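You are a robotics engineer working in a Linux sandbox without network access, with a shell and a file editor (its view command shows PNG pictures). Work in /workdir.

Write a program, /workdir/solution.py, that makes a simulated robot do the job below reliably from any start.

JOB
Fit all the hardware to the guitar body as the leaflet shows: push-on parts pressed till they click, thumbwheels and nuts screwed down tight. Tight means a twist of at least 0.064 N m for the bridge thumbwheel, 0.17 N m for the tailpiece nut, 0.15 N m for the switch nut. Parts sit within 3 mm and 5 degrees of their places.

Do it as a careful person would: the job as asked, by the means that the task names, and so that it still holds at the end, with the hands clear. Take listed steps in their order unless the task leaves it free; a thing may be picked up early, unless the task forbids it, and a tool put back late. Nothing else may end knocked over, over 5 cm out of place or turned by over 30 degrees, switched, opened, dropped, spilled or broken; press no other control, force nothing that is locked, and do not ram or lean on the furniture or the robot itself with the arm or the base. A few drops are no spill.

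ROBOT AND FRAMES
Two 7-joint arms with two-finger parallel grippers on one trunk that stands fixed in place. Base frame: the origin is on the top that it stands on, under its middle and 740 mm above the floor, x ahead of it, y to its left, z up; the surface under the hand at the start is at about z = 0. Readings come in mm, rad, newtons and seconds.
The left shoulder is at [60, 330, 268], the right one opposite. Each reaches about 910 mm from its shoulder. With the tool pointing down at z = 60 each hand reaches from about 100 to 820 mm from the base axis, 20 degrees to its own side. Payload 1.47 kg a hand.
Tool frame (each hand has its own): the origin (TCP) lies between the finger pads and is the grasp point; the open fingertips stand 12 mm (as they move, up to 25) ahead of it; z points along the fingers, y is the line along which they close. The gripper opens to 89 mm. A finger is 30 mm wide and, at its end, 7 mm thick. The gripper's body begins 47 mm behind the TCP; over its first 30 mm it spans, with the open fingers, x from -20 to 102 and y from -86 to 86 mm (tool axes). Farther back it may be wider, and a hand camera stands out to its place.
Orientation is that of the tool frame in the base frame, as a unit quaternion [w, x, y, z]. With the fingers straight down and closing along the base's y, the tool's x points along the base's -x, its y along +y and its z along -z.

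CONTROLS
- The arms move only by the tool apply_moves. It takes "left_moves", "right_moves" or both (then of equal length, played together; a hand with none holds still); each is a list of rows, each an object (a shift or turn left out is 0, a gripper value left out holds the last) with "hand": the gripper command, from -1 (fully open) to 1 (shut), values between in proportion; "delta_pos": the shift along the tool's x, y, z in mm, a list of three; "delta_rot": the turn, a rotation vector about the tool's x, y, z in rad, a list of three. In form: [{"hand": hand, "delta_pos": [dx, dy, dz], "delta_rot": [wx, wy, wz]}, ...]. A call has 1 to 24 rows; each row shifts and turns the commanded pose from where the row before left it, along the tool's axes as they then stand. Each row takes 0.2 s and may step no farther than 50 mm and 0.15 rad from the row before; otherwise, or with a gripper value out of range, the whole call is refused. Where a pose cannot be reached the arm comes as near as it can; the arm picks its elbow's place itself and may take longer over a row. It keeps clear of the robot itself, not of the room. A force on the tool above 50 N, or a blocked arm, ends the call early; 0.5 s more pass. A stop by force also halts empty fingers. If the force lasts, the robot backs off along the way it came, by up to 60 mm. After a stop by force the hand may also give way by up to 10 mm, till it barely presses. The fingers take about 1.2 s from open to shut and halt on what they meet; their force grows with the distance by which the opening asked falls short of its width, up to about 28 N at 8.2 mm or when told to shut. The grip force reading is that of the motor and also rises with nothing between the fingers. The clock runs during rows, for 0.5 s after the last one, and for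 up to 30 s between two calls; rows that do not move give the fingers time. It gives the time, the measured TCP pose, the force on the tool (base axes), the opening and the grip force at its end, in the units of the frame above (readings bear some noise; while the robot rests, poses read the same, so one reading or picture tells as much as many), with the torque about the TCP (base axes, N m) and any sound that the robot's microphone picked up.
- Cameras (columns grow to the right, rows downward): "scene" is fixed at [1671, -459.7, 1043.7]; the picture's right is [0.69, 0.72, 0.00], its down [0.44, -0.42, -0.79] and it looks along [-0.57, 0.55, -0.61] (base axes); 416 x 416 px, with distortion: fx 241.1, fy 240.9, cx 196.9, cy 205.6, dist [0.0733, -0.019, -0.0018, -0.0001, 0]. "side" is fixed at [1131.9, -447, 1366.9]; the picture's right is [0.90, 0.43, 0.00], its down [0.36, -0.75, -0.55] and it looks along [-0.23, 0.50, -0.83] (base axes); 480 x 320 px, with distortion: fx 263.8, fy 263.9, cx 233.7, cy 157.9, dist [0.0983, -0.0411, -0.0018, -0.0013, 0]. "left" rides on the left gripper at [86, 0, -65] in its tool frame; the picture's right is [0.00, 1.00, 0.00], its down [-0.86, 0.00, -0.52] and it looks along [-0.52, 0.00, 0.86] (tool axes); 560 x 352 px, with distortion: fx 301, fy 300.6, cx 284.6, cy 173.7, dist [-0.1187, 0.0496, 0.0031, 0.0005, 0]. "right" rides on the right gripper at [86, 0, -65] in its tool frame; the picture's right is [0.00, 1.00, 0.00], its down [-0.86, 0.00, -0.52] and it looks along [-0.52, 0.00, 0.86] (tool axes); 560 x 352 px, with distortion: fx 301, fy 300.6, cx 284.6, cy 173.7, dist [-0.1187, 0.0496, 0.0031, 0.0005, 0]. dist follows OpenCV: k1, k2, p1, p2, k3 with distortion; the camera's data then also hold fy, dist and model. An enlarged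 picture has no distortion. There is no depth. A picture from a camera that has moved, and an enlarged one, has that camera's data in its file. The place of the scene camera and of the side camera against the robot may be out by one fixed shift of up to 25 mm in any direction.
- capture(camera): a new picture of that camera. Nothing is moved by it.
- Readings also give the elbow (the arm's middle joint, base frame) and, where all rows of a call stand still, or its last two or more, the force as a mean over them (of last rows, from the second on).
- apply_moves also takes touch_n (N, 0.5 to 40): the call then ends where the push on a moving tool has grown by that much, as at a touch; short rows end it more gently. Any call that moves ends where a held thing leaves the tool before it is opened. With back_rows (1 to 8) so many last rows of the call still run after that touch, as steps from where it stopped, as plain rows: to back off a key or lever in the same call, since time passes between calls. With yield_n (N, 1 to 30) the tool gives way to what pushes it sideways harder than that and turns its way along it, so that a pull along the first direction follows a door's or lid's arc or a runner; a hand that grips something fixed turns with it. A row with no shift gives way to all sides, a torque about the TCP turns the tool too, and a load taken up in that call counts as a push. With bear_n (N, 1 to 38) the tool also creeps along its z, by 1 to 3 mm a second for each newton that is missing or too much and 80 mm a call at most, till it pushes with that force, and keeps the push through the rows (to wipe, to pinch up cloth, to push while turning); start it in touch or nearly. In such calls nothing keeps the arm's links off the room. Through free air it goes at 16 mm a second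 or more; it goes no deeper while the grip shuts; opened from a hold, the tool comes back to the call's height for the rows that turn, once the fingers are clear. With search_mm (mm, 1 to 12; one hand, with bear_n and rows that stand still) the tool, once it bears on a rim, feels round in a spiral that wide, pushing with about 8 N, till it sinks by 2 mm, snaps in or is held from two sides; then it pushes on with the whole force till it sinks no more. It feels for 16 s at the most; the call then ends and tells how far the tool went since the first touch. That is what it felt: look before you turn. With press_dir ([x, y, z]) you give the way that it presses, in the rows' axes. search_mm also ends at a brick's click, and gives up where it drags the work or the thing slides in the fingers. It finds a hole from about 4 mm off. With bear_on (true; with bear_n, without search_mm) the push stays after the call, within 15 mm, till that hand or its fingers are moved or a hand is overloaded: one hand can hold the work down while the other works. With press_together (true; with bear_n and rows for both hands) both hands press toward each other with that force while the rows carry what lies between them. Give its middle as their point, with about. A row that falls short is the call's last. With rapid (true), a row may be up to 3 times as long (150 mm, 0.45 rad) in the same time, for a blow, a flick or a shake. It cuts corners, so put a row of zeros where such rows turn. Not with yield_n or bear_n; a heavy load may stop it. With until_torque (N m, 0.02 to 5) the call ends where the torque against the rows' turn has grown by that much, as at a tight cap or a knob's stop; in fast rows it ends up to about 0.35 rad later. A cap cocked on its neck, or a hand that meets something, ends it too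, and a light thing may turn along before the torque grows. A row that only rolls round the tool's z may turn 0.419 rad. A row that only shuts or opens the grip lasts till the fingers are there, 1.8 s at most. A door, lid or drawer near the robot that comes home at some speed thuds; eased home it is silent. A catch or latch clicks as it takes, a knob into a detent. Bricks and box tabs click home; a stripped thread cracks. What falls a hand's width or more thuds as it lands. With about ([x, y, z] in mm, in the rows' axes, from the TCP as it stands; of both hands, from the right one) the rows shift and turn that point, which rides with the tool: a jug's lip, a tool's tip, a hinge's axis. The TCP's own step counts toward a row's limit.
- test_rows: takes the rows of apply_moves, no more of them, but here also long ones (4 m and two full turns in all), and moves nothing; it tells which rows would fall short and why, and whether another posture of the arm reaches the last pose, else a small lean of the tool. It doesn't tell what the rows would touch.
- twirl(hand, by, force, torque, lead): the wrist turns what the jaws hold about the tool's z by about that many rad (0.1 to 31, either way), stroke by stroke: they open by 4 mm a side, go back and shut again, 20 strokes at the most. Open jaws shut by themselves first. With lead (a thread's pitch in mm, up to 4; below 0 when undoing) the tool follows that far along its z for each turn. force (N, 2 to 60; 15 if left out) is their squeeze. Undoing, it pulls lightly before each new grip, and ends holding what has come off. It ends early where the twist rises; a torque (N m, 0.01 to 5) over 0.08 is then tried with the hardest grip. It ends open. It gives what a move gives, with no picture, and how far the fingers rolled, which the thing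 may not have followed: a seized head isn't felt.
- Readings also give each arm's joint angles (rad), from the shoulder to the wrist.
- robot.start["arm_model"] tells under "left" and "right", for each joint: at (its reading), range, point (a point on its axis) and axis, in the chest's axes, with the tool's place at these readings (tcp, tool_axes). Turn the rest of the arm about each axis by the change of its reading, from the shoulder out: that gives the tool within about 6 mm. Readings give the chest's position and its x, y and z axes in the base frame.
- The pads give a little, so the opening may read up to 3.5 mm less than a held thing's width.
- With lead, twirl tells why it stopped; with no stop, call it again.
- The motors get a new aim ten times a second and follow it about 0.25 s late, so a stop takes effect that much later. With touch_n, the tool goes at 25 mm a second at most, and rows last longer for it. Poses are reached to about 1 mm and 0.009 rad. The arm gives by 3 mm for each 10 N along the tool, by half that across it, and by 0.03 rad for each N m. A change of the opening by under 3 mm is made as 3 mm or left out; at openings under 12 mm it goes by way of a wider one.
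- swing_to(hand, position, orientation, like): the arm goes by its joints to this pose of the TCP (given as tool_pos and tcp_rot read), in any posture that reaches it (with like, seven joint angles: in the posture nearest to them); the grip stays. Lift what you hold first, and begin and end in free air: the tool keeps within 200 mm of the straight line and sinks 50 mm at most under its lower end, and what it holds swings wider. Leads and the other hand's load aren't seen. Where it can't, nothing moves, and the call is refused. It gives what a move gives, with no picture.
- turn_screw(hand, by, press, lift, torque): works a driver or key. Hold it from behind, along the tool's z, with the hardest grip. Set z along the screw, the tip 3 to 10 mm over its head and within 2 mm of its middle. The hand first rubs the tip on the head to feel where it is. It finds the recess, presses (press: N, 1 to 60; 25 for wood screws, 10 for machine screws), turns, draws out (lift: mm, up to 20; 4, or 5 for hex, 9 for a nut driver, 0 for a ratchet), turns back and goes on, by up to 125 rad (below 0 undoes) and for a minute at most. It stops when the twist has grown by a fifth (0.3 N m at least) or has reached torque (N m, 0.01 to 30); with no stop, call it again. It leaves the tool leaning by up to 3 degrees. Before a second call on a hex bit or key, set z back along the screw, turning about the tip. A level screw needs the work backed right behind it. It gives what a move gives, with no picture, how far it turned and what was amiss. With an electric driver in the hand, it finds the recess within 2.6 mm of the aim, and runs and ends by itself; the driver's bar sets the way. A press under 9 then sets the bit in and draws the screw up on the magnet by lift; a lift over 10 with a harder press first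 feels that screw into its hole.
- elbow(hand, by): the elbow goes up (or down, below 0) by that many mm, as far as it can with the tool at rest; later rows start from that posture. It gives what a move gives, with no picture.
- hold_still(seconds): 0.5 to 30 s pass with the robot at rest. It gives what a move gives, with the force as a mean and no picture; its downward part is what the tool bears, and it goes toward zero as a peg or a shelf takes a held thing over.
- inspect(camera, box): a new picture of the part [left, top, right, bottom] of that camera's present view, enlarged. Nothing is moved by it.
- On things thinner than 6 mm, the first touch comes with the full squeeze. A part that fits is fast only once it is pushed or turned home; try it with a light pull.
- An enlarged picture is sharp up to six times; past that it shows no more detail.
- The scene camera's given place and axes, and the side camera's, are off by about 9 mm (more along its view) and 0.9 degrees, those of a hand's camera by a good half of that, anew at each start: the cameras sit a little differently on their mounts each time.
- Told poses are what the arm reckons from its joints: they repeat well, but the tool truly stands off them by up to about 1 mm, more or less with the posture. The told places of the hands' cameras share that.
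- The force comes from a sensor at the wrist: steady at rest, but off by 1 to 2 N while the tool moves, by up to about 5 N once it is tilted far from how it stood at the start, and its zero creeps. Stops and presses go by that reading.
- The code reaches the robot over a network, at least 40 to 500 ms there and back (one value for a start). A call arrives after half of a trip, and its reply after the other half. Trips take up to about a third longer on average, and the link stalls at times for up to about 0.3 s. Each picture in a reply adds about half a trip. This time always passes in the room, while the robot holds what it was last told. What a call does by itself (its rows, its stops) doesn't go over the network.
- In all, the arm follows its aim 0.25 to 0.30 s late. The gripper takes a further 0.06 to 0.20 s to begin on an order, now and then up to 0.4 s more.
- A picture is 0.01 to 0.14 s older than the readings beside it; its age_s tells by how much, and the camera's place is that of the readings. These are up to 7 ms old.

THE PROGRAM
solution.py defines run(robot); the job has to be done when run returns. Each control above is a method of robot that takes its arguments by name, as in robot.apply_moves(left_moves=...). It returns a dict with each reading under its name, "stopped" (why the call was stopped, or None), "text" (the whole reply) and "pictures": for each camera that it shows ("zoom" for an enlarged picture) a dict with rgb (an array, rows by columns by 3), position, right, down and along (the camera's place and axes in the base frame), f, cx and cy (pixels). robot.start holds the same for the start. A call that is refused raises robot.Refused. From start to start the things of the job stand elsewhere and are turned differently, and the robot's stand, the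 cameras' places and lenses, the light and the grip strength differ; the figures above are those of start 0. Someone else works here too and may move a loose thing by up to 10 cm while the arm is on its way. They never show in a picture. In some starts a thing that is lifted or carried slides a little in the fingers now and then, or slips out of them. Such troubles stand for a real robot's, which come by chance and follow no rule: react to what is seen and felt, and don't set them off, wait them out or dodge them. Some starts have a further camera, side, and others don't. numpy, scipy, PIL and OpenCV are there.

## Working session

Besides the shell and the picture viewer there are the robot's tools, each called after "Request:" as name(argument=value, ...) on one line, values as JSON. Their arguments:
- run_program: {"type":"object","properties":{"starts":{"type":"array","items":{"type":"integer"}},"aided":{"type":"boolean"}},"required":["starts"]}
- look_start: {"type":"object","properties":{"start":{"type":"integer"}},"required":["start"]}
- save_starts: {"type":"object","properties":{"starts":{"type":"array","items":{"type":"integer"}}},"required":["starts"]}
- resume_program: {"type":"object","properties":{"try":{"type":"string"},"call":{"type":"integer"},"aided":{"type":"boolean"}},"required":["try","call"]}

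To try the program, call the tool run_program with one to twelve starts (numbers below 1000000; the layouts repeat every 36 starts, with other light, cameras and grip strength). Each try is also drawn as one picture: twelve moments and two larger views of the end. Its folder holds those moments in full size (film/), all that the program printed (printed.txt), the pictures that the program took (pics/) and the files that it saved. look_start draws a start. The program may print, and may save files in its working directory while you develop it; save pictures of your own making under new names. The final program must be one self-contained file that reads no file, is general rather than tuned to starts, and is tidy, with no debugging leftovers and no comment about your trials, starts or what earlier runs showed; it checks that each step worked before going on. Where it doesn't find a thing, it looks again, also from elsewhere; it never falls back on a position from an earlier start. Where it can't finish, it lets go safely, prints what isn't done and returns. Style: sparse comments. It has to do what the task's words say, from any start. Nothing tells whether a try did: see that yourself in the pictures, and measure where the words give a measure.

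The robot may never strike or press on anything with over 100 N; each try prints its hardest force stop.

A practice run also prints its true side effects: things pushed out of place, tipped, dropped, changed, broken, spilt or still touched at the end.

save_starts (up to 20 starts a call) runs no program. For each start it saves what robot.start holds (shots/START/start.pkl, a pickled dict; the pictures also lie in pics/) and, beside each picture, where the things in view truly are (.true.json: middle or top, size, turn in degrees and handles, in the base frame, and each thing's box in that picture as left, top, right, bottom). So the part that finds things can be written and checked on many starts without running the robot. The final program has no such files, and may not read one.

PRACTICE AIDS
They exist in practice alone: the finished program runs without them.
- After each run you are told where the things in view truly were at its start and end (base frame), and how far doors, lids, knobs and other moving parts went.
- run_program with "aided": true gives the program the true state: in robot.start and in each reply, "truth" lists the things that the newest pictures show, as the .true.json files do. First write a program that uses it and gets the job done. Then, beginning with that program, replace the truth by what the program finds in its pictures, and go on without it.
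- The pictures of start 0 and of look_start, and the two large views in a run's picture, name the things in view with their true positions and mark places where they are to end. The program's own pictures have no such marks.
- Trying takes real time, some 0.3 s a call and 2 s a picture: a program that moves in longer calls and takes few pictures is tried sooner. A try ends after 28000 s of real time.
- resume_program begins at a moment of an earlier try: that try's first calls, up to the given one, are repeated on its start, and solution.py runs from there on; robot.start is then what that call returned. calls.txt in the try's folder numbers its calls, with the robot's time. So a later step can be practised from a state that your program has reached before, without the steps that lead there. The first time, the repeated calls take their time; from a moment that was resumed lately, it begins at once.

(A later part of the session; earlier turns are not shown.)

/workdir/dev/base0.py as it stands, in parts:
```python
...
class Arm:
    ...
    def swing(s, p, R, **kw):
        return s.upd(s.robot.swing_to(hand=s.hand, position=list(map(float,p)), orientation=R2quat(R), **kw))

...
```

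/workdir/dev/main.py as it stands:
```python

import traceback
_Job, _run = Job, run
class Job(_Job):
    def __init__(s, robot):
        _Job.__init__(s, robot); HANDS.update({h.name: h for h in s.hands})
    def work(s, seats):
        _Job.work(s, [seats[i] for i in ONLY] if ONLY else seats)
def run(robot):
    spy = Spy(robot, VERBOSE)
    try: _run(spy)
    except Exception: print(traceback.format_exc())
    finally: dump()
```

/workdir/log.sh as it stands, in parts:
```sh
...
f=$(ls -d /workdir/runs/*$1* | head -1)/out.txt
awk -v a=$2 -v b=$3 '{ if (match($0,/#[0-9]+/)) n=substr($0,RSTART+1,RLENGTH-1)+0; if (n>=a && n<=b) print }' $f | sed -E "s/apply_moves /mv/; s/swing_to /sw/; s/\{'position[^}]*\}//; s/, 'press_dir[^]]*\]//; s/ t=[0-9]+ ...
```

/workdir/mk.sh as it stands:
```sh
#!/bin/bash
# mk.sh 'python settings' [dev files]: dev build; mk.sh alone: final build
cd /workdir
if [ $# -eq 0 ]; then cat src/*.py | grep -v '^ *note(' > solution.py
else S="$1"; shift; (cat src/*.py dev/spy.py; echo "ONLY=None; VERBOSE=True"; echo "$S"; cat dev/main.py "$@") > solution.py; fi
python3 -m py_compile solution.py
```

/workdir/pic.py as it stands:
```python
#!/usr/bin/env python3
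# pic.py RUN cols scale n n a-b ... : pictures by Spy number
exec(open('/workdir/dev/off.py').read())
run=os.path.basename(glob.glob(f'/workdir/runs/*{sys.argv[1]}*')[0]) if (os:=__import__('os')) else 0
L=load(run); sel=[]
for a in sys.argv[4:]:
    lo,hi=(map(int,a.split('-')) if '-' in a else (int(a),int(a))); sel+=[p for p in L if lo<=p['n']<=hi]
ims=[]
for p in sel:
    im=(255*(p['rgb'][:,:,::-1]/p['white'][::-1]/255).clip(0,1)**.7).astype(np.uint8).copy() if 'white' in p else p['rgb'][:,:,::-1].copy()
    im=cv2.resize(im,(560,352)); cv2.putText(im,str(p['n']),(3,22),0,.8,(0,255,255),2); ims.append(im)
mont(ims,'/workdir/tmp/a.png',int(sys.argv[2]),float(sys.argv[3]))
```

Request:
resume_program(try="042_start299", call=223)

```text
start 299: the program crashed; ended at 524 s after 20 calls; force stops 0; side effects: none; picture: runs/043_start299/film.png
truly, at the start (base frame, mm): guitar body middle [522.0, -68.0, 35.0], turned 90.0 degrees; saddle bridge middle [381.0, 222.0, 16.0], turned 27.0 degrees; tailpiece middle [425.0, 334.0, 15.0], turned 113.0 degrees; switch washer middle [520.0, 205.0, 19.0], turned 90.0 degrees; black pickup middle [617.0, -345.0, 22.0], turned 137.0 degrees; pickup ring middle [512.0, -369.0, 12.0], turned 87.0 degrees; cream pickup middle [613.0, -461.0, 22.0], turned 82.0 degrees; pickup ring middle [512.0, -461.0, 12.0], turned 92.0 degrees; bridge thumbwheel middle [520.0, 265.0, 12.0], turned 90.0 degrees; tailpiece nut middle [464.0, 205.0, 16.0], turned 90.0 degrees; bridge thumbwheel middle [520.0, 323.0, 12.0], turned 90.0 degrees; tailpiece nut middle [464.0, 261.0, 16.0], turned 90.0 degrees; volume knob middle [630.0, 205.0, 17.0], turned 90.0 degrees; volume knob middle [559.0, 391.0, 9.0], turned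 25.0 degrees; tone knob middle [630.0, 265.0, 17.0], turned 90.0 degrees; tone knob middle [575.0, 205.0, 17.0], turned 90.0 degrees
truly, at the end (base frame, mm): guitar body middle [521.0, -67.0, 35.0], turned 90.0 degrees; saddle bridge middle [381.0, 222.0, 16.0], turned 27.0 degrees; tailpiece middle [425.0, 334.0, 15.0], turned 113.0 degrees; switch washer middle [430.0, 61.0, 43.0], turned 133.0 degrees; black pickup middle [617.0, -345.0, 22.0], turned 137.0 degrees; pickup ring middle [512.0, -369.0, 12.0], turned 87.0 degrees; cream pickup middle [613.0, -461.0, 22.0], turned 82.0 degrees; pickup ring middle [512.0, -461.0, 12.0], turned 92.0 degrees; tailpiece nut middle [464.0, 205.0, 16.0], turned 90.0 degrees; switch nut middle [430.0, 61.0, 48.0], turned 60.0 degrees; switch tip middle [430.0, 61.0, 70.0], turned 42.0 degrees; pickguard middle [416.0, -409.0, 20.0], turned 90.0 degrees; guitar leaflet middle [200.0, -40.0, 133.0], turned 99.0 degrees; fittings board middle [520.0, 265.0, 12.0], turned 90.0 degrees; pickup board middle [520.0, -415.0, 9.0], turned 90.0 degrees
Traceback (most recent call last):
  File "solution.py", line 1719, in run
    raise SystemError('harness: not a solution')
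SystemError: harness: not a solution
```

```bash
cd /workdir; cat runs/043_start299/out.txt | cut -c1-200; ./pic.py 043_start299 2 1 0-30 2>&1 | tail -3
```

```text
  #2 t=498 apply_moves l  p=[441.8, 81.0, 76.2] F=[-0.9, -0.1, 0.6] Mz=0.06 w=11.9 g=28.0 e=477/0.0  
  #3 t=499 apply_moves l  p=[441.9, 81.1, 76.1] F=[-0.6, 0.2, 0.0] Mz=0.08 w=19.1 g=0.0 e=477/0.0  
  #4 t=500 apply_moves l  p=[441.8, 81.0, 76.2] F=[-0.6, 0.1, 0.0] Mz=0.06 w=19.1 g=0.0 e=477/0.0  
  #5 t=501 apply_moves l  p=[440.8, 81.3, 136.0] F=[-0.5, 0.0, 0.2] Mz=0.04 w=19.1 g=0.2 e=505/0.1  
  #7 t=502 apply_moves l  p=[441.6, 81.4, 135.9] F=[-0.7, 0.1, -0.2] Mz=0.08 w=0.0 g=21.5 e=504/0.1  
  #8 t=505 apply_moves l  p=[429.4, 61.8, 133.2] F=[-0.2, -0.2, -0.1] Mz=-0.02 w=0.0 g=21.5 e=556/0.1  
  #9 t=510 apply_moves l {'touch_n': 4} p=[429.7, 61.1, 105.6] F=[-0.1, -0.1, 0.7] Mz=-0.02 w=0.0 g=21.4 e=551/0.1 STOP:row 21 touch 
  #10 t=511 apply_moves l  p=[430.0, 61.0, 105.2] F=[-1.7, -0.2, 12.7] Mz=-0.02 w=0.0 g=22.1 e=552/0.1  
  #11 t=513 apply_moves l  p=[429.3, 61.3, 103.6] F=[-2.2, -0.1, 20.9] Mz=-0.02 w=0.0 g=21.7 e=552/0.1  ['heard: snap']
  #12 t=514 apply_moves l  p=[429.1, 61.3, 103.6] F=[-2.3, 1.7, 24.7] Mz=-0.02 w=0.0 g=21.6 e=552/0.1  
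  #13 t=515 apply_moves l  p=[429.0, 61.3, 103.6] F=[0.5, -0.6, 21.5] Mz=-0.02 w=0.0 g=21.9 e=552/0.1  
  #14 t=516 apply_moves l  p=[428.9, 61.4, 103.5] F=[-3.2, 1.3, 33.8] Mz=-0.01 w=0.0 g=22.4 e=552/0.1  
  #15 t=517 apply_moves l  p=[428.8, 61.4, 103.5] F=[-0.7, 0.7, 32.4] Mz=-0.03 w=0.0 g=22.1 e=553/0.1  
  #16 t=520 apply_moves l  p=[427.3, 63.2, 103.9] F=[-0.3, -1.0, 2.5] Mz=-0.02 w=0.0 g=21.9 e=552/0.1  
  #17 t=521 apply_moves l  p=[427.1, 63.4, 104.6] F=[-0.1, -0.4, 0.1] Mz=-0.03 w=0.0 g=22.0 e=552/0.1  
  #18 t=522 apply_moves l  p=[426.9, 63.2, 139.7] F=[-0.3, 0.0, 0.1] Mz=-0.04 w=0.0 g=21.8 e=557/0.1  
  #19 t=524 apply_moves l  p=[427.1, 63.0, 139.7] F=[-0.3, -0.3, -0.2] Mz=-0.02 w=59.8 g=0.2 e=557/0.1  
```

```bash
cd /workdir; ./mk.sh && awk 'length>120' solution.py; wc -l solution.py; cp -r src tmp/src044; ./mk.sh ''
```

```text
1627 solution.py
```

Request:
run_program(starts=[301,302,303,304,305,306,307,308,309,310,311,312])

```text
start 301: the program ran to its end; ended at 1962 s after 936 calls; force stops 0; side effects: none; picture: runs/044_start301/film.png
truly, at the start (base frame, mm): guitar body middle [515.0, 24.0, 35.0], turned 90.0 degrees; saddle bridge middle [395.0, 311.0, 16.0], turned 176.0 degrees; tailpiece middle [438.0, 427.0, 15.0], turned 90.0 degrees; switch washer middle [520.0, 305.0, 19.0], turned 90.0 degrees; black pickup middle [663.0, -237.0, 22.0], turned 133.0 degrees; pickup ring middle [520.0, -251.0, 12.0], turned -125.0 degrees; cream pickup middle [613.0, -361.0, 22.0], turned 82.0 degrees; pickup ring middle [494.0, -419.0, 11.0], turned -19.0 degrees; bridge thumbwheel middle [520.0, 365.0, 12.0], turned 90.0 degrees; tailpiece nut middle [441.0, 311.0, 16.0], turned -78.0 degrees; bridge thumbwheel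 middle [520.0, 423.0, 12.0], turned 90.0 degrees; tailpiece nut middle [442.0, 375.0, 16.0], turned -86.0 degrees; volume knob middle [488.0, 525.0, 9.0], turned -166.0 degrees; volume knob middle [626.0, 324.0, 17.0], turned 161.0 degrees; tone knob middle [627.0, 523.0, 9.0], turned 149.0 degrees; tone knob middle [550.0, 527.0, 9.0], turned 107.0 degrees
truly, at the end (base frame, mm): guitar body middle [514.0, 25.0, 35.0], turned 90.0 degrees; saddle bridge middle [512.0, -51.0, 59.0], turned 90.0 degrees; tailpiece middle [512.0, -99.0, 49.0], turned 90.0 degrees; switch washer middle [423.0, 153.0, 43.0], turned -15.0 degrees; black pickup middle [513.0, 93.0, 40.0], turned 90.0 degrees; pickup ring middle [513.0, -1.0, 46.0], turned -90.0 degrees; cream pickup middle [513.0, -1.0, 40.0], turned 90.0 degrees; pickup ring middle [513.0, 93.0, 46.0], turned -90.0 degrees; bridge thumbwheel middle [475.0, -51.0, 47.0], turned 6.0 degrees; tailpiece nut middle [471.0, -99.0, 63.0], turned 157.0 degrees; bridge thumbwheel middle [549.0, -51.0, 47.0], turned -20.0 degrees; tailpiece nut middle [553.0, -99.0, 63.0], turned -75.0 degrees; volume knob middle [599.0, -75.0, 55.0], turned -164.0 degrees; volume knob middle [634.0, -47.0, 55.0], turned 130.0 degrees; tone knob middle [594.0, -133.0, 55.0], turned 2.0 degrees; tone knob middle [633.0, -107.0, 55.0], turned -56.0 degrees
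Trying again: the thumbwheel was not gripped.
Trying again: the left hand was stopped on its way (stopped in row 8 (left hand): the held thing left the tool; the commanded pose is now the measured one).
Trying again: the left hand was stopped on its way (stopped in row 3 (left hand): the held thing left the tool; the commanded pose is now the measured one).
All the hardware is fitted.

start 302: the program ran to its end; ended at 1789 s after 844 calls; force stops 0; side effects: none; picture: runs/044_start302/film.png
truly, at the start (base frame, mm): guitar body middle [541.0, 25.0, 35.0], turned 88.0 degrees; saddle bridge middle [351.0, 324.0, 12.0], turned -91.0 degrees; tailpiece middle [438.0, 427.0, 15.0], turned 90.0 degrees; switch washer middle [520.0, 305.0, 19.0], turned 90.0 degrees; black pickup middle [670.0, -252.0, 20.0], turned -17.0 degrees; pickup ring middle [545.0, -267.0, 12.0], turned -21.0 degrees; cream pickup middle [613.0, -361.0, 22.0], turned 82.0 degrees; pickup ring middle [512.0, -361.0, 12.0], turned 92.0 degrees; bridge thumbwheel middle [534.0, 385.0, 12.0], turned -173.0 degrees; tailpiece nut middle [464.0, 305.0, 16.0], turned 90.0 degrees; bridge thumbwheel middle [520.0, 423.0, 12.0], turned 90.0 degrees; tailpiece nut middle [464.0, 361.0, 16.0], turned 90.0 degrees; volume knob middle [627.0, 502.0, 9.0], turned -10.0 degrees; volume knob middle [522.0, 492.0, 9.0], turned 33.0 degrees; tone knob middle [384.0, 526.0, 9.0], turned 83.0 degrees; tone knob middle [577.0, 521.0, 9.0], turned -12.0 degrees
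truly, at the end (base frame, mm): guitar body middle [539.0, 25.0, 35.0], turned 88.0 degrees; saddle bridge middle [536.0, -51.0, 59.0], turned -92.0 degrees; tailpiece middle [536.0, -98.0, 49.0], turned 88.0 degrees; switch washer middle [451.0, 156.0, 43.0], turned 148.0 degrees; black pickup middle [540.0, 93.0, 40.0], turned -92.0 degrees; pickup ring middle [538.0, -1.0, 46.0], turned -91.0 degrees; cream pickup middle [538.0, -1.0, 40.0], turned 88.0 degrees; pickup ring middle [540.0, 93.0, 46.0], turned 88.0 degrees; bridge thumbwheel middle [499.0, -50.0, 47.0], turned 178.0 degrees; tailpiece nut middle [494.0, -97.0, 63.0], turned 37.0 degrees; tailpiece nut middle [576.0, -100.0, 63.0], turned 37.0 degrees; volume knob middle [658.0, -50.0, 55.0], turned -132.0 degrees; volume knob middle [622.0, -77.0, 55.0], turned -95.0 degrees; tone knob middle [656.0, -110.0, 55.0], turned -70.0 degrees; tone knob middle [616.0, -135.0, 55.0], turned -156.0 degrees; switch nut middle [452.0, 156.0, 48.0], turned -70.0 degrees
All the hardware is fitted.

start 303: the program ran to its end; ended at 1977 s after 896 calls; force stops 0; side effects: none; picture: runs/044_start303/film.png
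truly, at the start (base frame, mm): guitar body middle [508.0, -72.0, 35.0], turned 85.0 degrees; saddle bridge middle [382.0, 255.0, 16.0], turned -158.0 degrees; tailpiece middle [424.0, 324.0, 15.0], turned -86.0 degrees; switch washer middle [520.0, 205.0, 19.0], turned 90.0 degrees; black pickup middle [655.0, -361.0, 22.0], turned -126.0 degrees; pickup ring middle [523.0, -366.0, 12.0], turned 87.0 degrees; cream pickup middle [624.0, -459.0, 22.0], turned 82.0 degrees; pickup ring middle [499.0, -466.0, 12.0], turned -130.0 degrees; bridge thumbwheel middle [529.0, 245.0, 12.0], turned 102.0 degrees; tailpiece nut middle [464.0, 205.0, 16.0], turned 90.0 degrees; bridge thumbwheel middle [519.0, 312.0, 12.0], turned -88.0 degrees; tailpiece nut middle [464.0, 261.0, 16.0], turned 90.0 degrees; volume knob middle [595.0, 358.0, 17.0], turned 16.0 degrees; volume knob middle [602.0, 305.0, 17.0], turned 113.0 degrees; tone knob middle [467.0, 419.0, 9.0], turned 121.0 degrees; tone knob middle [392.0, 414.0, 9.0], turned 99.0 degrees
truly, at the end (base frame, mm): guitar body middle [507.0, -73.0, 35.0], turned 85.0 degrees; saddle bridge middle [499.0, -148.0, 59.0], turned 85.0 degrees; tailpiece middle [495.0, -196.0, 49.0], turned 85.0 degrees; switch washer middle [427.0, 63.0, 43.0], turned 128.0 degrees; black pickup middle [512.0, -5.0, 40.0], turned -95.0 degrees; pickup ring middle [504.0, -98.0, 46.0], turned 85.0 degrees; cream pickup middle [504.0, -99.0, 40.0], turned 85.0 degrees; pickup ring middle [512.0, -5.0, 46.0], turned -95.0 degrees; bridge thumbwheel middle [536.0, -151.0, 47.0], turned -20.0 degrees; tailpiece nut middle [455.0, -192.0, 63.0], turned 34.0 degrees; bridge thumbwheel middle [463.0, -145.0, 47.0], turned -116.0 degrees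; tailpiece nut middle [536.0, -199.0, 63.0], turned 47.0 degrees; volume knob middle [584.0, -179.0, 55.0], turned -68.0 degrees; volume knob middle [621.0, -155.0, 55.0], turned -46.0 degrees; tone knob middle [574.0, -237.0, 55.0], turned 100.0 degrees; tone knob middle [615.0, -214.0, 55.0], turned -63.0 degrees
All the hardware is fitted.

start 304: the program ran to its end; ended at 2034 s after 899 calls; force stops 1, the hardest at 50 N; side effects: none; picture: runs/044_start304/film.png
truly, at the start (base frame, mm): guitar body middle [518.0, -31.0, 35.0], turned 90.0 degrees; saddle bridge middle [356.0, 247.0, 12.0], turned 129.0 degrees; tailpiece middle [438.0, 377.0, 15.0], turned 90.0 degrees; switch washer middle [520.0, 255.0, 19.0], turned 90.0 degrees; black pickup middle [668.0, -288.0, 21.0], turned -78.0 degrees; pickup ring middle [546.0, -309.0, 12.0], turned -16.0 degrees; cream pickup middle [613.0, -411.0, 22.0], turned 82.0 degrees; pickup ring middle [499.0, -427.0, 12.0], turned 99.0 degrees; bridge thumbwheel middle [520.0, 315.0, 12.0], turned 90.0 degrees; tailpiece nut middle [464.0, 255.0, 16.0], turned 90.0 degrees; bridge thumbwheel middle [520.0, 373.0, 12.0], turned 90.0 degrees; tailpiece nut middle [464.0, 311.0, 16.0], turned 90.0 degrees; volume knob middle [443.0, 451.0, 9.0], turned 59.0 degrees; volume knob middle [387.0, 444.0, 9.0], turned -10.0 degrees; tone knob middle [590.0, 338.0, 17.0], turned -127.0 degrees; tone knob middle [583.0, 266.0, 17.0], turned 118.0 degrees
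truly, at the end (base frame, mm): guitar body middle [517.0, -30.0, 35.0], turned 90.0 degrees; saddle bridge middle [516.0, -106.0, 59.0], turned 90.0 degrees; tailpiece middle [516.0, -155.0, 49.0], turned -90.0 degrees; switch washer middle [426.0, 98.0, 43.0], turned 130.0 degrees; black pickup middle [516.0, 37.0, 40.0], turned -90.0 degrees; pickup ring middle [516.0, -56.0, 46.0], turned -89.0 degrees; cream pickup middle [516.0, -56.0, 40.0], turned 90.0 degrees; pickup ring middle [516.0, 38.0, 46.0], turned 90.0 degrees; bridge thumbwheel middle [553.0, -106.0, 47.0], turned 38.0 degrees; tailpiece nut middle [476.0, -154.0, 63.0], turned 42.0 degrees; bridge thumbwheel middle [479.0, -106.0, 47.0], turned 52.0 degrees; tailpiece nut middle [558.0, -154.0, 63.0], turned 25.0 degrees; volume knob middle [604.0, -130.0, 55.0], turned 46.0 degrees; volume knob middle [638.0, -102.0, 55.0], turned -12.0 degrees; tone knob middle [599.0, -188.0, 55.0], turned 111.0 degrees; tone knob middle [638.0, -162.0, 55.0], turned 30.0 degrees
Trying again: the thumbwheel has turned in the fingers.
All the hardware is fitted.

start 305: the program ran to its end; ended at 2381 s after 959 calls; force stops 0; side effects: none; picture: runs/044_start305/film.png
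truly, at the start (base frame, mm): guitar body middle [525.0, -70.0, 35.0], turned 95.0 degrees; saddle bridge middle [384.0, 242.0, 16.0], turned 152.0 degrees; tailpiece middle [438.0, 327.0, 15.0], turned 90.0 degrees; switch washer middle [520.0, 205.0, 19.0], turned 90.0 degrees; black pickup middle [632.0, -353.0, 22.0], turned 62.0 degrees; pickup ring middle [517.0, -371.0, 12.0], turned 87.0 degrees; cream pickup middle [617.0, -463.0, 22.0], turned 82.0 degrees; pickup ring middle [498.0, -466.0, 12.0], turned -157.0 degrees; bridge thumbwheel middle [520.0, 265.0, 12.0], turned 90.0 degrees; tailpiece nut middle [464.0, 205.0, 16.0], turned 90.0 degrees; bridge thumbwheel middle [520.0, 323.0, 12.0], turned 90.0 degrees; tailpiece nut middle [475.0, 290.0, 16.0], turned 10.0 degrees; volume knob middle [518.0, 417.0, 9.0], turned 157.0 degrees; volume knob middle [407.0, 410.0, 9.0], turned -132.0 degrees; tone knob middle [630.0, 265.0, 17.0], turned 90.0 degrees; tone knob middle [575.0, 205.0, 17.0], turned 90.0 degrees
truly, at the end (base frame, mm): guitar body middle [525.0, -71.0, 35.0], turned 95.0 degrees; saddle bridge middle [531.0, -146.0, 59.0], turned -85.0 degrees; tailpiece middle [534.0, -194.0, 49.0], turned -85.0 degrees; switch washer middle [422.0, 50.0, 43.0], turned 124.0 degrees; black pickup middle [517.0, -3.0, 40.0], turned 95.0 degrees; pickup ring middle [526.0, -96.0, 46.0], turned 96.0 degrees; cream pickup middle [526.0, -96.0, 40.0], turned 95.0 degrees; pickup ring middle [517.0, -3.0, 46.0], turned -85.0 degrees; bridge thumbwheel middle [567.0, -143.0, 47.0], turned 36.0 degrees; tailpiece nut middle [494.0, -198.0, 63.0], turned 20.0 degrees; bridge thumbwheel middle [494.0, -149.0, 47.0], turned 42.0 degrees; tailpiece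 nut middle [576.0, -190.0, 63.0], turned -31.0 degrees; volume knob middle [652.0, -131.0, 55.0], turned 2.0 degrees; volume knob middle [619.0, -162.0, 55.0], turned 76.0 degrees; tone knob middle [656.0, -191.0, 55.0], turned 38.0 degrees; tone knob middle [620.0, -220.0, 55.0], turned 71.0 degrees
Trying again: the right hand was stopped on its way (stopped in row 1 (right hand): the held thing left the tool; the commanded pose is now the measured one).
Trying again: the orange knob was not gripped.
All the hardware is fitted.

start 306: the program ran to its end; ended at 1661 s after 694 calls; force stops 0; side effects: none; picture: runs/044_start306/film.png
truly, at the start (base frame, mm): guitar body middle [528.0, -68.0, 35.0], turned 89.0 degrees; saddle bridge middle [354.0, 218.0, 8.0], turned -176.0 degrees; tailpiece middle [439.0, 340.0, 15.0], turned 90.0 degrees; switch washer middle [520.0, 205.0, 19.0], turned 90.0 degrees; black pickup middle [662.0, -333.0, 21.0], turned -102.0 degrees; pickup ring middle [511.0, -362.0, 12.0], turned 88.0 degrees; cream pickup middle [614.0, -451.0, 22.0], turned 83.0 degrees; pickup ring middle [503.0, -499.0, 12.0], turned -160.0 degrees; bridge thumbwheel middle [520.0, 265.0, 12.0], turned 90.0 degrees; tailpiece nut middle [464.0, 205.0, 16.0], turned 90.0 degrees; bridge thumbwheel middle [520.0, 323.0, 12.0], turned 90.0 degrees; tailpiece nut middle [419.0, 276.0, 16.0], turned -1.0 degrees; volume knob middle [630.0, 205.0, 17.0], turned 90.0 degrees; volume knob middle [612.0, 422.0, 9.0], turned 137.0 degrees; tone knob middle [613.0, 276.0, 17.0], turned -71.0 degrees; tone knob middle [575.0, 205.0, 17.0], turned 90.0 degrees
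truly, at the end (base frame, mm): guitar body middle [527.0, -68.0, 35.0], turned 89.0 degrees; saddle bridge middle [523.0, -144.0, 59.0], turned -91.0 degrees; tailpiece middle [523.0, -192.0, 49.0], turned -91.0 degrees; switch washer middle [520.0, 205.0, 19.0], turned 90.0 degrees; black pickup middle [528.0, 0.0, 40.0], turned -91.0 degrees; pickup ring middle [512.0, -289.0, 25.0], turned -99.0 degrees; cream pickup middle [525.0, -94.0, 40.0], turned 89.0 degrees; pickup ring middle [525.0, -94.0, 46.0], turned -91.0 degrees; bridge thumbwheel middle [561.0, -145.0, 47.0], turned 50.0 degrees; tailpiece nut middle [482.0, -191.0, 63.0], turned 81.0 degrees; bridge thumbwheel middle [487.0, -143.0, 47.0], turned 43.0 degrees; tailpiece nut middle [564.0, -193.0, 63.0], turned -67.0 degrees; volume knob middle [630.0, 205.0, 17.0], turned 90.0 degrees; tone knob middle [613.0, 276.0, 17.0], turned -71.0 degrees; tone knob middle [575.0, 205.0, 17.0], turned 90.0 degrees; pickguard middle [416.0, -404.0, 20.0], turned 91.0 degrees
Trying again: the left hand was stopped on its way (stopped in row 3 (left hand): the held thing left the tool; the commanded pose is now the measured one).
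Trying again: something is in the way of the fingers at the bridge.
Trying again: the right hand was stopped on its way (stopped in row 4 (right hand): the held thing left the tool; the commanded pose is now the measured one).
Stopping: no loose pickup ring is to be seen.
Not done: pickup ring not fitted; pickguard not fitted; switch washer not fitted; switch nut not fitted; switch tip not fitted; black knob not fitted; black knob not fitted; orange knob not fitted; orange knob not fitted.

start 307: the program ran to its end; ended at 2006 s after 887 calls; force stops 0; side effects: none; picture: runs/044_start307/film.png
truly, at the start (base frame, mm): guitar body middle [544.0, 44.0, 35.0], turned 90.0 degrees; saddle bridge middle [358.0, 381.0, 13.0], turned 105.0 degrees; tailpiece middle [438.0, 427.0, 15.0], turned 90.0 degrees; switch washer middle [520.0, 305.0, 19.0], turned 90.0 degrees; black pickup middle [628.0, -245.0, 22.0], turned 134.0 degrees; pickup ring middle [528.0, -242.0, 12.0], turned -82.0 degrees; cream pickup middle [621.0, -366.0, 22.0], turned 84.0 degrees; pickup ring middle [496.0, -370.0, 12.0], turned 165.0 degrees; bridge thumbwheel middle [520.0, 365.0, 12.0], turned 90.0 degrees; tailpiece nut middle [430.0, 316.0, 16.0], turned 141.0 degrees; bridge thumbwheel middle [520.0, 423.0, 12.0], turned 90.0 degrees; tailpiece nut middle [464.0, 361.0, 16.0], turned 90.0 degrees; volume knob middle [630.0, 305.0, 17.0], turned 90.0 degrees; volume knob middle [458.0, 522.0, 9.0], turned -64.0 degrees; tone knob middle [630.0, 365.0, 17.0], turned 90.0 degrees; tone knob middle [582.0, 491.0, 9.0], turned 125.0 degrees
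truly, at the end (base frame, mm): guitar body middle [544.0, 44.0, 35.0], turned 90.0 degrees; saddle bridge middle [542.0, -32.0, 59.0], turned 90.0 degrees; tailpiece middle [542.0, -80.0, 49.0], turned 90.0 degrees; switch washer middle [453.0, 174.0, 43.0], turned 149.0 degrees; black pickup middle [543.0, 112.0, 40.0], turned 89.0 degrees; pickup ring middle [543.0, 112.0, 46.0], turned -91.0 degrees; cream pickup middle [543.0, 18.0, 40.0], turned 89.0 degrees; pickup ring middle [543.0, 18.0, 46.0], turned 90.0 degrees; bridge thumbwheel middle [506.0, -31.0, 47.0], turned 50.0 degrees; tailpiece nut middle [501.0, -79.0, 63.0], turned 92.0 degrees; tailpiece nut middle [583.0, -80.0, 63.0], turned 44.0 degrees; volume knob middle [665.0, -28.0, 55.0], turned 51.0 degrees; volume knob middle [629.0, -56.0, 55.0], turned 148.0 degrees; tone knob middle [624.0, -114.0, 55.0], turned 50.0 degrees; tone knob middle [663.0, -88.0, 55.0], turned -34.0 degrees; switch nut middle [454.0, 173.0, 48.0], turned 158.0 degrees
Trying again: the right hand was stopped on its way (stopped in row 4 (right hand): the held thing left the tool; the commanded pose is now the measured one).
Trying again: the pickguard was not gripped.
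All the hardware is fitted.

start 308: the program ran to its end; ended at 2020 s after 889 calls; force stops 0; side effects: none; picture: runs/044_start308/film.png
truly, at the start (base frame, mm): guitar body middle [517.0, 31.0, 35.0], turned 89.0 degrees; saddle bridge middle [363.0, 318.0, 13.0], turned 93.0 degrees; tailpiece middle [415.0, 406.0, 15.0], turned 98.0 degrees; switch washer middle [520.0, 305.0, 19.0], turned 90.0 degrees; black pickup middle [654.0, -234.0, 22.0], turned -107.0 degrees; pickup ring middle [515.0, -270.0, 12.0], turned 88.0 degrees; cream pickup middle [618.0, -360.0, 22.0], turned 83.0 degrees; pickup ring middle [499.0, -419.0, 11.0], turned 27.0 degrees; bridge thumbwheel middle [520.0, 365.0, 12.0], turned 90.0 degrees; tailpiece nut middle [464.0, 305.0, 16.0], turned 90.0 degrees; bridge thumbwheel middle [494.0, 427.0, 12.0], turned 82.0 degrees; tailpiece nut middle [464.0, 361.0, 16.0], turned 90.0 degrees; volume knob middle [608.0, 530.0, 9.0], turned 131.0 degrees; volume knob middle [630.0, 425.0, 17.0], turned 90.0 degrees; tone knob middle [562.0, 517.0, 9.0], turned -84.0 degrees; tone knob middle [414.0, 507.0, 9.0], turned 178.0 degrees
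truly, at the end (base frame, mm): guitar body middle [515.0, 36.0, 35.0], turned 88.0 degrees; saddle bridge middle [512.0, -39.0, 59.0], turned 88.0 degrees; tailpiece middle [511.0, -88.0, 49.0], turned 89.0 degrees; switch washer middle [428.0, 167.0, 43.0], turned 115.0 degrees; black pickup middle [516.0, 104.0, 40.0], turned -92.0 degrees; pickup ring middle [513.0, 10.0, 46.0], turned 89.0 degrees; cream pickup middle [513.0, 10.0, 40.0], turned 88.0 degrees; pickup ring middle [516.0, 104.0, 46.0], turned 88.0 degrees; bridge thumbwheel middle [475.0, -39.0, 47.0], turned 33.0 degrees; tailpiece nut middle [470.0, -87.0, 63.0], turned 38.0 degrees; bridge thumbwheel middle [549.0, -41.0, 47.0], turned -9.0 degrees; tailpiece nut middle [552.0, -89.0, 63.0], turned 37.0 degrees; volume knob middle [598.0, -67.0, 55.0], turned -4.0 degrees; volume knob middle [634.0, -40.0, 55.0], turned 54.0 degrees; tone knob middle [631.0, -100.0, 55.0], turned 175.0 degrees; tone knob middle [592.0, -124.0, 55.0], turned -164.0 degrees
Trying again: the left hand was stopped on its way (stopped in row 3 (left hand): the held thing left the tool; the commanded pose is now the measured one).
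Trying again: the left hand was stopped on its way (stopped in row 10 (left hand): the held thing left the tool; the commanded pose is now the measured one).
All the hardware is fitted.

start 309: the program ran to its end; ended at 2244 s after 1090 calls; force stops 0; side effects: none; picture: runs/044_start309/film.png
truly, at the start (base frame, mm): guitar body middle [538.0, -66.0, 35.0], turned 90.0 degrees; saddle bridge middle [378.0, 188.0, 15.0], turned 111.0 degrees; tailpiece middle [438.0, 327.0, 15.0], turned 90.0 degrees; switch washer middle [520.0, 205.0, 19.0], turned 90.0 degrees; black pickup middle [613.0, -369.0, 22.0], turned 96.0 degrees; pickup ring middle [511.0, -345.0, 12.0], turned 126.0 degrees; cream pickup middle [613.0, -461.0, 22.0], turned 82.0 degrees; pickup ring middle [521.0, -500.0, 12.0], turned 154.0 degrees; bridge thumbwheel middle [520.0, 265.0, 12.0], turned 90.0 degrees; tailpiece nut middle [464.0, 205.0, 16.0], turned 90.0 degrees; bridge thumbwheel middle [520.0, 323.0, 12.0], turned 90.0 degrees; tailpiece nut middle [464.0, 261.0, 16.0], turned 90.0 degrees; volume knob middle [606.0, 202.0, 17.0], turned 60.0 degrees; volume knob middle [449.0, 423.0, 9.0], turned -9.0 degrees; tone knob middle [495.0, 417.0, 9.0], turned 84.0 degrees; tone knob middle [618.0, 411.0, 9.0], turned 13.0 degrees
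truly, at the end (base frame, mm): guitar body middle [538.0, -65.0, 35.0], turned 90.0 degrees; saddle bridge middle [537.0, -141.0, 59.0], turned 90.0 degrees; tailpiece middle [537.0, -189.0, 49.0], turned -90.0 degrees; switch washer middle [446.0, 63.0, 43.0], turned 134.0 degrees; black pickup middle [537.0, 4.0, 40.0], turned 90.0 degrees; pickup ring middle [537.0, -91.0, 46.0], turned 90.0 degrees; cream pickup middle [537.0, -91.0, 40.0], turned 90.0 degrees; pickup ring middle [537.0, 3.0, 46.0], turned -90.0 degrees; bridge thumbwheel middle [574.0, -141.0, 47.0], turned 21.0 degrees; bridge thumbwheel middle [500.0, -141.0, 47.0], turned 49.0 degrees; tailpiece nut middle [578.0, -189.0, 63.0], turned 54.0 degrees; volume knob middle [624.0, -165.0, 55.0], turned -79.0 degrees; volume knob middle [659.0, -137.0, 55.0], turned -130.0 degrees; tone knob middle [619.0, -223.0, 55.0], turned -5.0 degrees; tone knob middle [658.0, -197.0, 55.0], turned -64.0 degrees; switch nut middle [447.0, 63.0, 48.0], turned -85.0 degrees
Trying again: something is in the way of the fingers at the cream pickup.
Trying again: the right hand was stopped on its way (stopped in row 13 (right hand): the held thing left the tool; the commanded pose is now the measured one).
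Trying again: something is in the way of the fingers at the pickup ring.
Trying again: something is in the way of the fingers at the pickup ring.
Trying again: something is in the way of the fingers at the pickup ring.
All the hardware is fitted.

start 310: the program ran to its end; ended at 2086 s after 907 calls; force stops 0; side effects: none; picture: runs/044_start310/film.png
truly, at the start (base frame, mm): guitar body middle [527.0, -81.0, 35.0], turned 90.0 degrees; saddle bridge middle [359.0, 148.0, 7.0], turned -86.0 degrees; tailpiece middle [452.0, 341.0, 15.0], turned 159.0 degrees; switch washer middle [520.0, 205.0, 19.0], turned 90.0 degrees; black pickup middle [637.0, -354.0, 22.0], turned 171.0 degrees; pickup ring middle [512.0, -369.0, 12.0], turned 87.0 degrees; cream pickup middle [613.0, -461.0, 22.0], turned 82.0 degrees; pickup ring middle [513.0, -483.0, 12.0], turned -139.0 degrees; bridge thumbwheel middle [520.0, 265.0, 12.0], turned 90.0 degrees; tailpiece nut middle [464.0, 205.0, 16.0], turned 90.0 degrees; bridge thumbwheel middle [520.0, 323.0, 12.0], turned 90.0 degrees; tailpiece nut middle [464.0, 261.0, 16.0], turned 90.0 degrees; volume knob middle [608.0, 200.0, 17.0], turned -155.0 degrees; volume knob middle [510.0, 379.0, 9.0], turned -104.0 degrees; tone knob middle [634.0, 413.0, 9.0], turned -49.0 degrees; tone knob middle [581.0, 416.0, 9.0], turned 11.0 degrees
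truly, at the end (base frame, mm): guitar body middle [527.0, -81.0, 35.0], turned 90.0 degrees; saddle bridge middle [525.0, -156.0, 59.0], turned 90.0 degrees; tailpiece middle [525.0, -204.0, 49.0], turned -90.0 degrees; switch washer middle [436.0, 48.0, 43.0], turned 113.0 degrees; black pickup middle [526.0, -12.0, 40.0], turned 90.0 degrees; pickup ring middle [526.0, -106.0, 46.0], turned 90.0 degrees; cream pickup middle [526.0, -106.0, 40.0], turned 90.0 degrees; pickup ring middle [526.0, -12.0, 46.0], turned -90.0 degrees; bridge thumbwheel middle [563.0, -156.0, 47.0], turned 84.0 degrees; tailpiece nut middle [485.0, -204.0, 63.0], turned 84.0 degrees; bridge thumbwheel middle [489.0, -156.0, 47.0], turned -13.0 degrees; tailpiece nut middle [567.0, -204.0, 63.0], turned 84.0 degrees; volume knob middle [613.0, -180.0, 55.0], turned -137.0 degrees; volume knob middle [648.0, -152.0, 55.0], turned 105.0 degrees; tone knob middle [608.0, -238.0, 55.0], turned -77.0 degrees; tone knob middle [647.0, -212.0, 55.0], turned -28.0 degrees
All the hardware is fitted.

start 311: the program ran to its end; ended at 1970 s after 916 calls; force stops 0; side effects: none; picture: runs/044_start311/film.png
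truly, at the start (base frame, mm): guitar body middle [515.0, -75.0, 35.0], turned 90.0 degrees; saddle bridge middle [403.0, 193.0, 16.0], turned -14.0 degrees; tailpiece middle [438.0, 327.0, 15.0], turned 90.0 degrees; switch washer middle [520.0, 205.0, 19.0], turned 90.0 degrees; black pickup middle [613.0, -369.0, 22.0], turned 96.0 degrees; pickup ring middle [512.0, -369.0, 12.0], turned 87.0 degrees; cream pickup middle [613.0, -461.0, 22.0], turned 82.0 degrees; pickup ring middle [500.0, -508.0, 12.0], turned 172.0 degrees; bridge thumbwheel middle [520.0, 265.0, 12.0], turned 90.0 degrees; tailpiece nut middle [464.0, 205.0, 16.0], turned 90.0 degrees; bridge thumbwheel middle [524.0, 343.0, 12.0], turned 0.0 degrees; tailpiece nut middle [455.0, 262.0, 16.0], turned 14.0 degrees; volume knob middle [449.0, 403.0, 9.0], turned 138.0 degrees; volume knob middle [606.0, 359.0, 17.0], turned 67.0 degrees; tone knob middle [573.0, 313.0, 17.0], turned -32.0 degrees; tone knob middle [575.0, 205.0, 17.0], turned 90.0 degrees
truly, at the end (base frame, mm): guitar body middle [514.0, -75.0, 35.0], turned 90.0 degrees; saddle bridge middle [513.0, -151.0, 59.0], turned 90.0 degrees; tailpiece middle [513.0, -199.0, 49.0], turned -90.0 degrees; switch washer middle [423.0, 54.0, 43.0], turned 135.0 degrees; black pickup middle [513.0, -8.0, 40.0], turned 90.0 degrees; pickup ring middle [513.0, -101.0, 46.0], turned 90.0 degrees; cream pickup middle [513.0, -101.0, 40.0], turned 90.0 degrees; pickup ring middle [513.0, -7.0, 46.0], turned -90.0 degrees; bridge thumbwheel middle [550.0, -151.0, 47.0], turned 14.0 degrees; tailpiece nut middle [472.0, -199.0, 63.0], turned 23.0 degrees; bridge thumbwheel middle [476.0, -151.0, 47.0], turned 178.0 degrees; tailpiece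 nut middle [554.0, -199.0, 63.0], turned 41.0 degrees; volume knob middle [635.0, -147.0, 55.0], turned -22.0 degrees; volume knob middle [600.0, -175.0, 55.0], turned -18.0 degrees; tone knob middle [634.0, -207.0, 55.0], turned -15.0 degrees; tone knob middle [594.0, -233.0, 55.0], turned 95.0 degrees
Trying again: the tailpiece nut was not gripped.
All the hardware is fitted.

start 312: the program ran to its end; ended at 2023 s after 888 calls; force stops 1, the hardest at 50 N; side effects: none; picture: runs/044_start312/film.png
truly, at the start (base frame, mm): guitar body middle [525.0, -64.0, 35.0], turned 87.0 degrees; saddle bridge middle [368.0, 194.0, 14.0], turned -95.0 degrees; tailpiece middle [433.0, 343.0, 15.0], turned 101.0 degrees; switch washer middle [520.0, 205.0, 19.0], turned 90.0 degrees; black pickup middle [640.0, -368.0, 22.0], turned 45.0 degrees; pickup ring middle [512.0, -369.0, 12.0], turned 87.0 degrees; cream pickup middle [613.0, -461.0, 22.0], turned 82.0 degrees; pickup ring middle [483.0, -518.0, 11.0], turned 131.0 degrees; bridge thumbwheel middle [512.0, 279.0, 12.0], turned 139.0 degrees; tailpiece nut middle [464.0, 205.0, 16.0], turned 90.0 degrees; bridge thumbwheel middle [520.0, 323.0, 12.0], turned 90.0 degrees; tailpiece nut middle [461.0, 245.0, 16.0], turned 100.0 degrees; volume knob middle [607.0, 213.0, 17.0], turned -91.0 degrees; volume knob middle [630.0, 398.0, 9.0], turned 152.0 degrees; tone knob middle [442.0, 394.0, 9.0], turned 67.0 degrees; tone knob middle [576.0, 317.0, 17.0], turned 158.0 degrees
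truly, at the end (base frame, mm): guitar body middle [524.0, -65.0, 35.0], turned 87.0 degrees; saddle bridge middle [518.0, -141.0, 59.0], turned -93.0 degrees; tailpiece middle [516.0, -188.0, 49.0], turned -93.0 degrees; switch washer middle [439.0, 67.0, 43.0], turned 130.0 degrees; black pickup middle [526.0, 3.0, 40.0], turned 87.0 degrees; pickup ring middle [521.0, -91.0, 46.0], turned 88.0 degrees; cream pickup middle [521.0, -91.0, 40.0], turned 87.0 degrees; pickup ring middle [526.0, 3.0, 46.0], turned 87.0 degrees; bridge thumbwheel middle [556.0, -142.0, 47.0], turned 106.0 degrees; tailpiece nut middle [476.0, -187.0, 63.0], turned 78.0 degrees; bridge thumbwheel middle [482.0, -139.0, 47.0], turned -8.0 degrees; tailpiece nut middle [557.0, -191.0, 63.0], turned 43.0 degrees; volume knob middle [641.0, -143.0, 55.0], turned -153.0 degrees; volume knob middle [605.0, -169.0, 55.0], turned 7.0 degrees; tone knob middle [597.0, -227.0, 55.0], turned 50.0 degrees; tone knob middle [637.0, -202.0, 55.0], turned 140.0 degrees
All the hardware is fitted.
```

```bash
cd /workdir; grep -n "==\|Trying" runs/044_start306/out.txt | tail -6 | cut -c1-150; n=$(grep -n "Trying" runs/044_start306/out.txt | tail -1 | cut -d: -f1); sed -n "$((n-12)),$((n+60))p" runs/044_start306/out.txt | sed -E "s/apply_moves /mv/; s/swing_to /sw/; s/\{'position[^}]*\}//; s/array//g; s/ +/ /g" | cut -c1-170
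```

```text
432:Trying again: something is in the way of the fingers at the bridge.
463:#433 == cream pickup [-26.    0.   26.3]
504:#467 == black pickup [68.   0.  26.3]
548:#504 == pickup ring [-26.    0.   41.9]
587:#536 == pickup ring [68.   0.  41.9]
605:Trying again: the right hand was stopped on its way (stopped in row 4 (right hand): the held thing left the tool; the commanded pose is now the me
 #540 t=1334 mvr p=[459.6, -358.5, 173.4] F=[0.2, 0.7, 0.0] Mz=-0.03 w=59.5 g=0.0 e=558/-0.0 
 #541 t=1336 swr p=[511.5, -362.2, 165.2] F=[0.1, -0.2, 0.1] Mz=0.02 w=59.5 g=0.0 e=560/-0.0 
 #542 t=1337 mvr p=[509.3, -361.5, 113.2] F=[-0.3, -0.3, -0.3] Mz=0.01 w=59.5 g=0.1 e=554/-0.0 
#543 identify pickup ring 0.94 [] [ 510.42 -361.76 11.88] tilt 0.0
#543 grip own 0.0 crowd 0.04 clash 0.0 strain 0.0 roll 0.04
 #544 t=1339 mvr p=[509.3, -361.5, 113.5] F=[0.1, -0.5, 0.0] Mz=0.03 w=56.4 g=0.0 e=554/-0.0 
 #545 t=1340 mvr p=[510.5, -361.0, 113.9] F=[0.0, -0.5, 0.2] Mz=0.02 w=56.4 g=0.0 e=554/-0.0 
 #546 t=1341 mvr p=[510.5, -362.0, 73.8] F=[-0.4, -0.1, 0.0] Mz=0.03 w=56.4 g=0.1 e=546/-0.0 
 #547 t=1344 mvr {'touch_n': 4} p=[510.2, -362.7, 33.3] F=[-0.1, -0.7, 0.0] Mz=0.02 w=56.4 g=0.0 e=534/-0.0 
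 #548 t=1346 mvr p=[510.4, -362.5, 33.7] F=[0.2, -0.6, 0.0] Mz=0.03 w=49.9 g=27.9 e=534/-0.0 
 #549 t=1347 mvr p=[509.7, -361.7, 113.0] F=[-0.3, -0.5, -0.2] Mz=0.03 w=49.9 g=26.9 e=554/-0.0 
 #550 t=1349 mvr p=[516.7, -235.8, 113.3] F=[0.3, -1.1, 0.0] Mz=0.02 w=27.3 g=1.0 e=550/0.1 STOP:row 4 the held thing left the tool 
Trying again: the right hand was stopped on its way (stopped in row 4 (right hand): the held thing left the tool; the commanded pose is now the measured one).
 #551 t=1350 mvr p=[516.7, -235.8, 113.6] F=[0.1, -0.5, 0.2] Mz=0.02 w=34.4 g=0.1 e=550/0.1 
 #552 t=1351 mvr p=[516.7, -235.8, 113.7] F=[0.0, -0.6, 0.3] Mz=0.02 w=34.4 g=0.0 e=550/0.1 
 #553 t=1352 mvr p=[516.0, -235.9, 164.9] F=[0.6, -0.4, 0.1] Mz=0.01 w=34.4 g=0.0 e=557/0.1 
 #554 t=1353 swr p=[466.2, -246.1, 207.3] F=[0.3, 0.5, 0.0] Mz=-0.01 w=34.4 g=0.0 e=557/0.0 
#555 above []
 #556 t=1355 swr p=[548.3, -359.7, 310.5] F=[0.4, 0.6, -0.4] Mz=0.0 w=34.4 g=0.1 e=564/-0.0 
 #559 t=1374 swr p=[357.5, -360.4, 309.8] F=[0.4, 0.3, 0.2] Mz=0.01 w=34.4 g=0.1 e=462/-0.0 
 #562 t=1395 swr p=[547.8, -1.9, 309.6] F=[0.3, 0.4, 0.0] Mz=0.01 w=34.4 g=0.0 e=554/0.1 
 #563 t=1396 mvr p=[547.4, 1.4, 310.6] F=[0.4, 0.3, 0.2] Mz=0.01 w=34.4 g=0.1 e=553/0.1 
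#565 lead pickup ring [516.4 2.89 13.86] 0.52
 #566 t=1429 swr p=[380.8, -429.9, 259.5] F=[-0.1, -0.4, 0.1] Mz=0.03 w=34.4 g=0.1 e=553/-0.0 
 #567 t=1431 swl p=[474.7, 32.3, 178.4] F=[0.1, -0.4, 0.6] Mz=0.02 w=60.1 g=0.1 e=563/0.1 
#568 above [(np.float64(0.27), ([527., -3., 45.])), (np.float64(0.23), ([527., 1., 49.])), (np.float64(0.13), ([520., -2., 30.]))]
#568 lead pickup ring [407.63 314.31 7.85] 0.42
 #569 t=1434 swl p=[356.7, 316.9, 188.5] F=[-0.1, -0.2, 0.6] Mz=0.02 w=60.1 g=0.0 e=471/-0.1 
#570 above [(np.float64(0.14), ([428., 331., 21.])), (np.float64(0.14), ([407., 311., 15.])), (np.float64(0.1), ([404., 320., 19.]))]
#570 lead pickup ring [ 486.25 -196.25 42. ] 0.38
 #571 t=1436 swl p=[380.0, 430.0, 260.0] F=[-0.1, 0.0, 0.7] Mz=-0.01 w=60.1 g=0.0 e=552/-0.0 
 #572 t=1438 swr p=[436.8, -211.2, 207.0] F=[0.7, -0.2, 0.0] Mz=0.05 w=34.4 g=0.0 e=550/0.0 
#573 above [(np.float64(0.16), ([ 490., -175., 26.])), (np.float64(0.09), ([ 484., -207., 56.])), (np.float64(0.06), ([ 486., -207., 48.]))]
#573 lead pickup ring [ 543.75 -200. 42. ] 0.38
 #574 t=1440 mvr p=[495.2, -214.3, 207.8] F=[0.4, 0.1, -0.3] Mz=0.03 w=34.4 g=0.0 e=564/-0.0 
#575 above [(np.float64(0.12), ([ 530., -188., 33.])), (np.float64(0.02), ([ 546., -207., 54.])), (np.float64(0.02), ([ 547., -208., 46.]))]
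#575 lead pickup ring [535.77 -2.12 30.65] 0.36
 #576 t=1442 swr p=[379.5, -429.7, 260.0] F=[0.3, -0.5, 0.0] Mz=0.02 w=34.4 g=0.2 e=552/-0.0 
 #577 t=1445 swl p=[494.6, 28.1, 196.6] F=[-0.2, -0.5, 0.6] Mz=0.04 w=60.1 g=0.1 e=562/0.1 
#578 above [(np.float64(0.34), ([539., 1., 53.])), (np.float64(0.19), ([534., -2., 24.])), (np.float64(0.17), ([527., -5., 43.]))]
#578 grip own 0.6 crowd 1.39 clash 0.0 strain 0.02 roll 0.56
 #579 t=1447 mvl p=[494.0, 26.8, 196.3] F=[0.0, -0.3, 0.4] Mz=0.02 w=60.1 g=0.1 e=562/0.1 
 #580 t=1448 swl p=[539.4, -0.0, 164.5] F=[-0.1, -0.1, 0.4] Mz=-0.02 w=60.1 g=0.1 e=512/-0.0 
 #581 t=1450 mvl p=[538.8, 1.4, 114.2] F=[0.1, -0.2, 0.8] Mz=-0.01 w=60.1 g=0.1 e=503/-0.0 
#582 identify pickup ring 0.16 [] [536.29 -0.13 51.72] tilt 0.07
#582 lead pickup ring [620.67 337.58 11.71] 0.34
 #583 t=1451 mvl p=[538.3, 1.6, 164.6] F=[-0.4, 0.2, 0.0] Mz=-0.01 w=60.1 g=0.0 e=514/-0.0 
 #584 t=1454 swl p=[570.3, 336.3, 176.8] F=[-0.3, -0.3, 0.7] Mz=0.04 w=60.1 g=0.1 e=562/-0.1 
#585 above [(np.float64(0.18), ([613., 335., 3.])), (np.float64(0.11), ([624., 336., 2.])), (np.float64(0.11), ([623., 336., 3.]))]
 #586 t=1456 swl p=[380.3, 428.8, 260.5] F=[0.0, -0.2, 0.8] Mz=-0.02 w=60.1 g=0.1 e=552/-0.0 
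 #587 t=1459 swr p=[473.6, -68.3, 348.1] F=[0.3, 0.3, -0.1] Mz=0.02 w=34.4 g=0.1 e=565/0.0 
#588 find guitar [526.39 -67.33 0. ] 0.77
 #589 t=1462 swr p=[357.8, -360.7, 309.6] F=[0.6, 0.3, 0.0] Mz=0.02 w=34.4 g=0.1 e=463/-0.0 
 #592 t=1464 swr p=[546.9, -360.1, 311.3] F=[0.4, 0.2, -0.1] Mz=0.02 w=34.4 g=0.1 e=564/0.0 
 #595 t=1468 swr p=[358.7, 0.3, 310.2] F=[0.5, 0.3, -0.2] Mz=0.01 w=34.4 g=0.0 e=563/0.1 
 #598 t=1470 swr p=[547.0, 1.0, 310.1] F=[0.5, 0.3, -0.4] Mz=0.01 w=34.4 g=0.0 e=554/-0.1 
 #601 t=1473 swr p=[379.9, -430.4, 259.7] F=[0.3, -0.5, -0.1] Mz=0.03 w=34.4 g=0.1 e=552/-0.0 
 #602 t=1476 swl p=[358.1, 359.4, 310.1] F=[-0.3, -0.3, 0.4] Mz=0.03 w=60.1 g=0.1 e=463/-0.0 
 #605 t=1478 swl p=[547.0, 360.8, 310.7] F=[0.0, -0.2, 0.6] Mz=0.01 w=60.1 g=0.0 e=564/0.0 
#607 lead pickup ring [ 501.25 -296.25 8. ] 0.45
 #608 t=1511 swl p=[379.7, 429.3, 259.3] F=[0.1, 0.0, 0.8] Mz=-0.01 w=60.1 g=0.1 e=552/-0.0 
 #609 t=1512 swr p=[450.2, -299.9, 173.5] F=[0.6, 0.4, 0.1] Mz=0.01 w=34.4 g=0.1 e=555/0.0 
#610 above [(np.float64(0.31), ([ 511., -299., 28.])), (np.float64(0.3), ([ 509., -292., -2.])), (np.float64(0.26), ([ 514., -270., 28.]))]
#610 grip own 0.15 crowd 0.08 clash 0.0 strain 0.01 roll -0.2
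 #611 t=1514 mvr p=[450.3, -300.1, 173.6] F=[0.7, 0.4, 0.0] Mz=0.01 w=59.5 g=0.0 e=555/0.0 
 #612 t=1516 swr p=[510.6, -298.4, 164.8] F=[-0.1, -0.3, 0.0] Mz=0.03 w=59.5 g=0.0 e=560/0.1 
 #613 t=1517 mvr p=[510.6, -299.3, 113.7] F=[0.5, -0.4, 0.0] Mz=0.03 w=59.5 g=0.0 e=554/0.1 
#614 identify pickup ring 0.27 [] [ 511.91 -296.47 22.4 ] tilt 0.82
#614 lead pickup ring [ 535. -175. 42.] 0.45
 #615 t=1519 mvr p=[510.7, -298.9, 165.1] F=[0.0, -0.2, -0.3] Mz=0.03 w=59.5 g=0.2 e=560/0.1 
 #616 t=1520 swr p=[485.9, -191.5, 207.7] F=[0.3, -0.3, -0.5] Mz=0.06 w=59.5 g=0.0 e=563/0.0 
#617 above [(np.float64(0.18), ([ 535., -175., 66.])), (np.float64(0.05), ([ 534., -172., 44.])), (np.float64(0.0), ([ 528., -167., 32.]))]
#617 lead pickup ring [ 538.75 -297.5 8. ] 0.43
```

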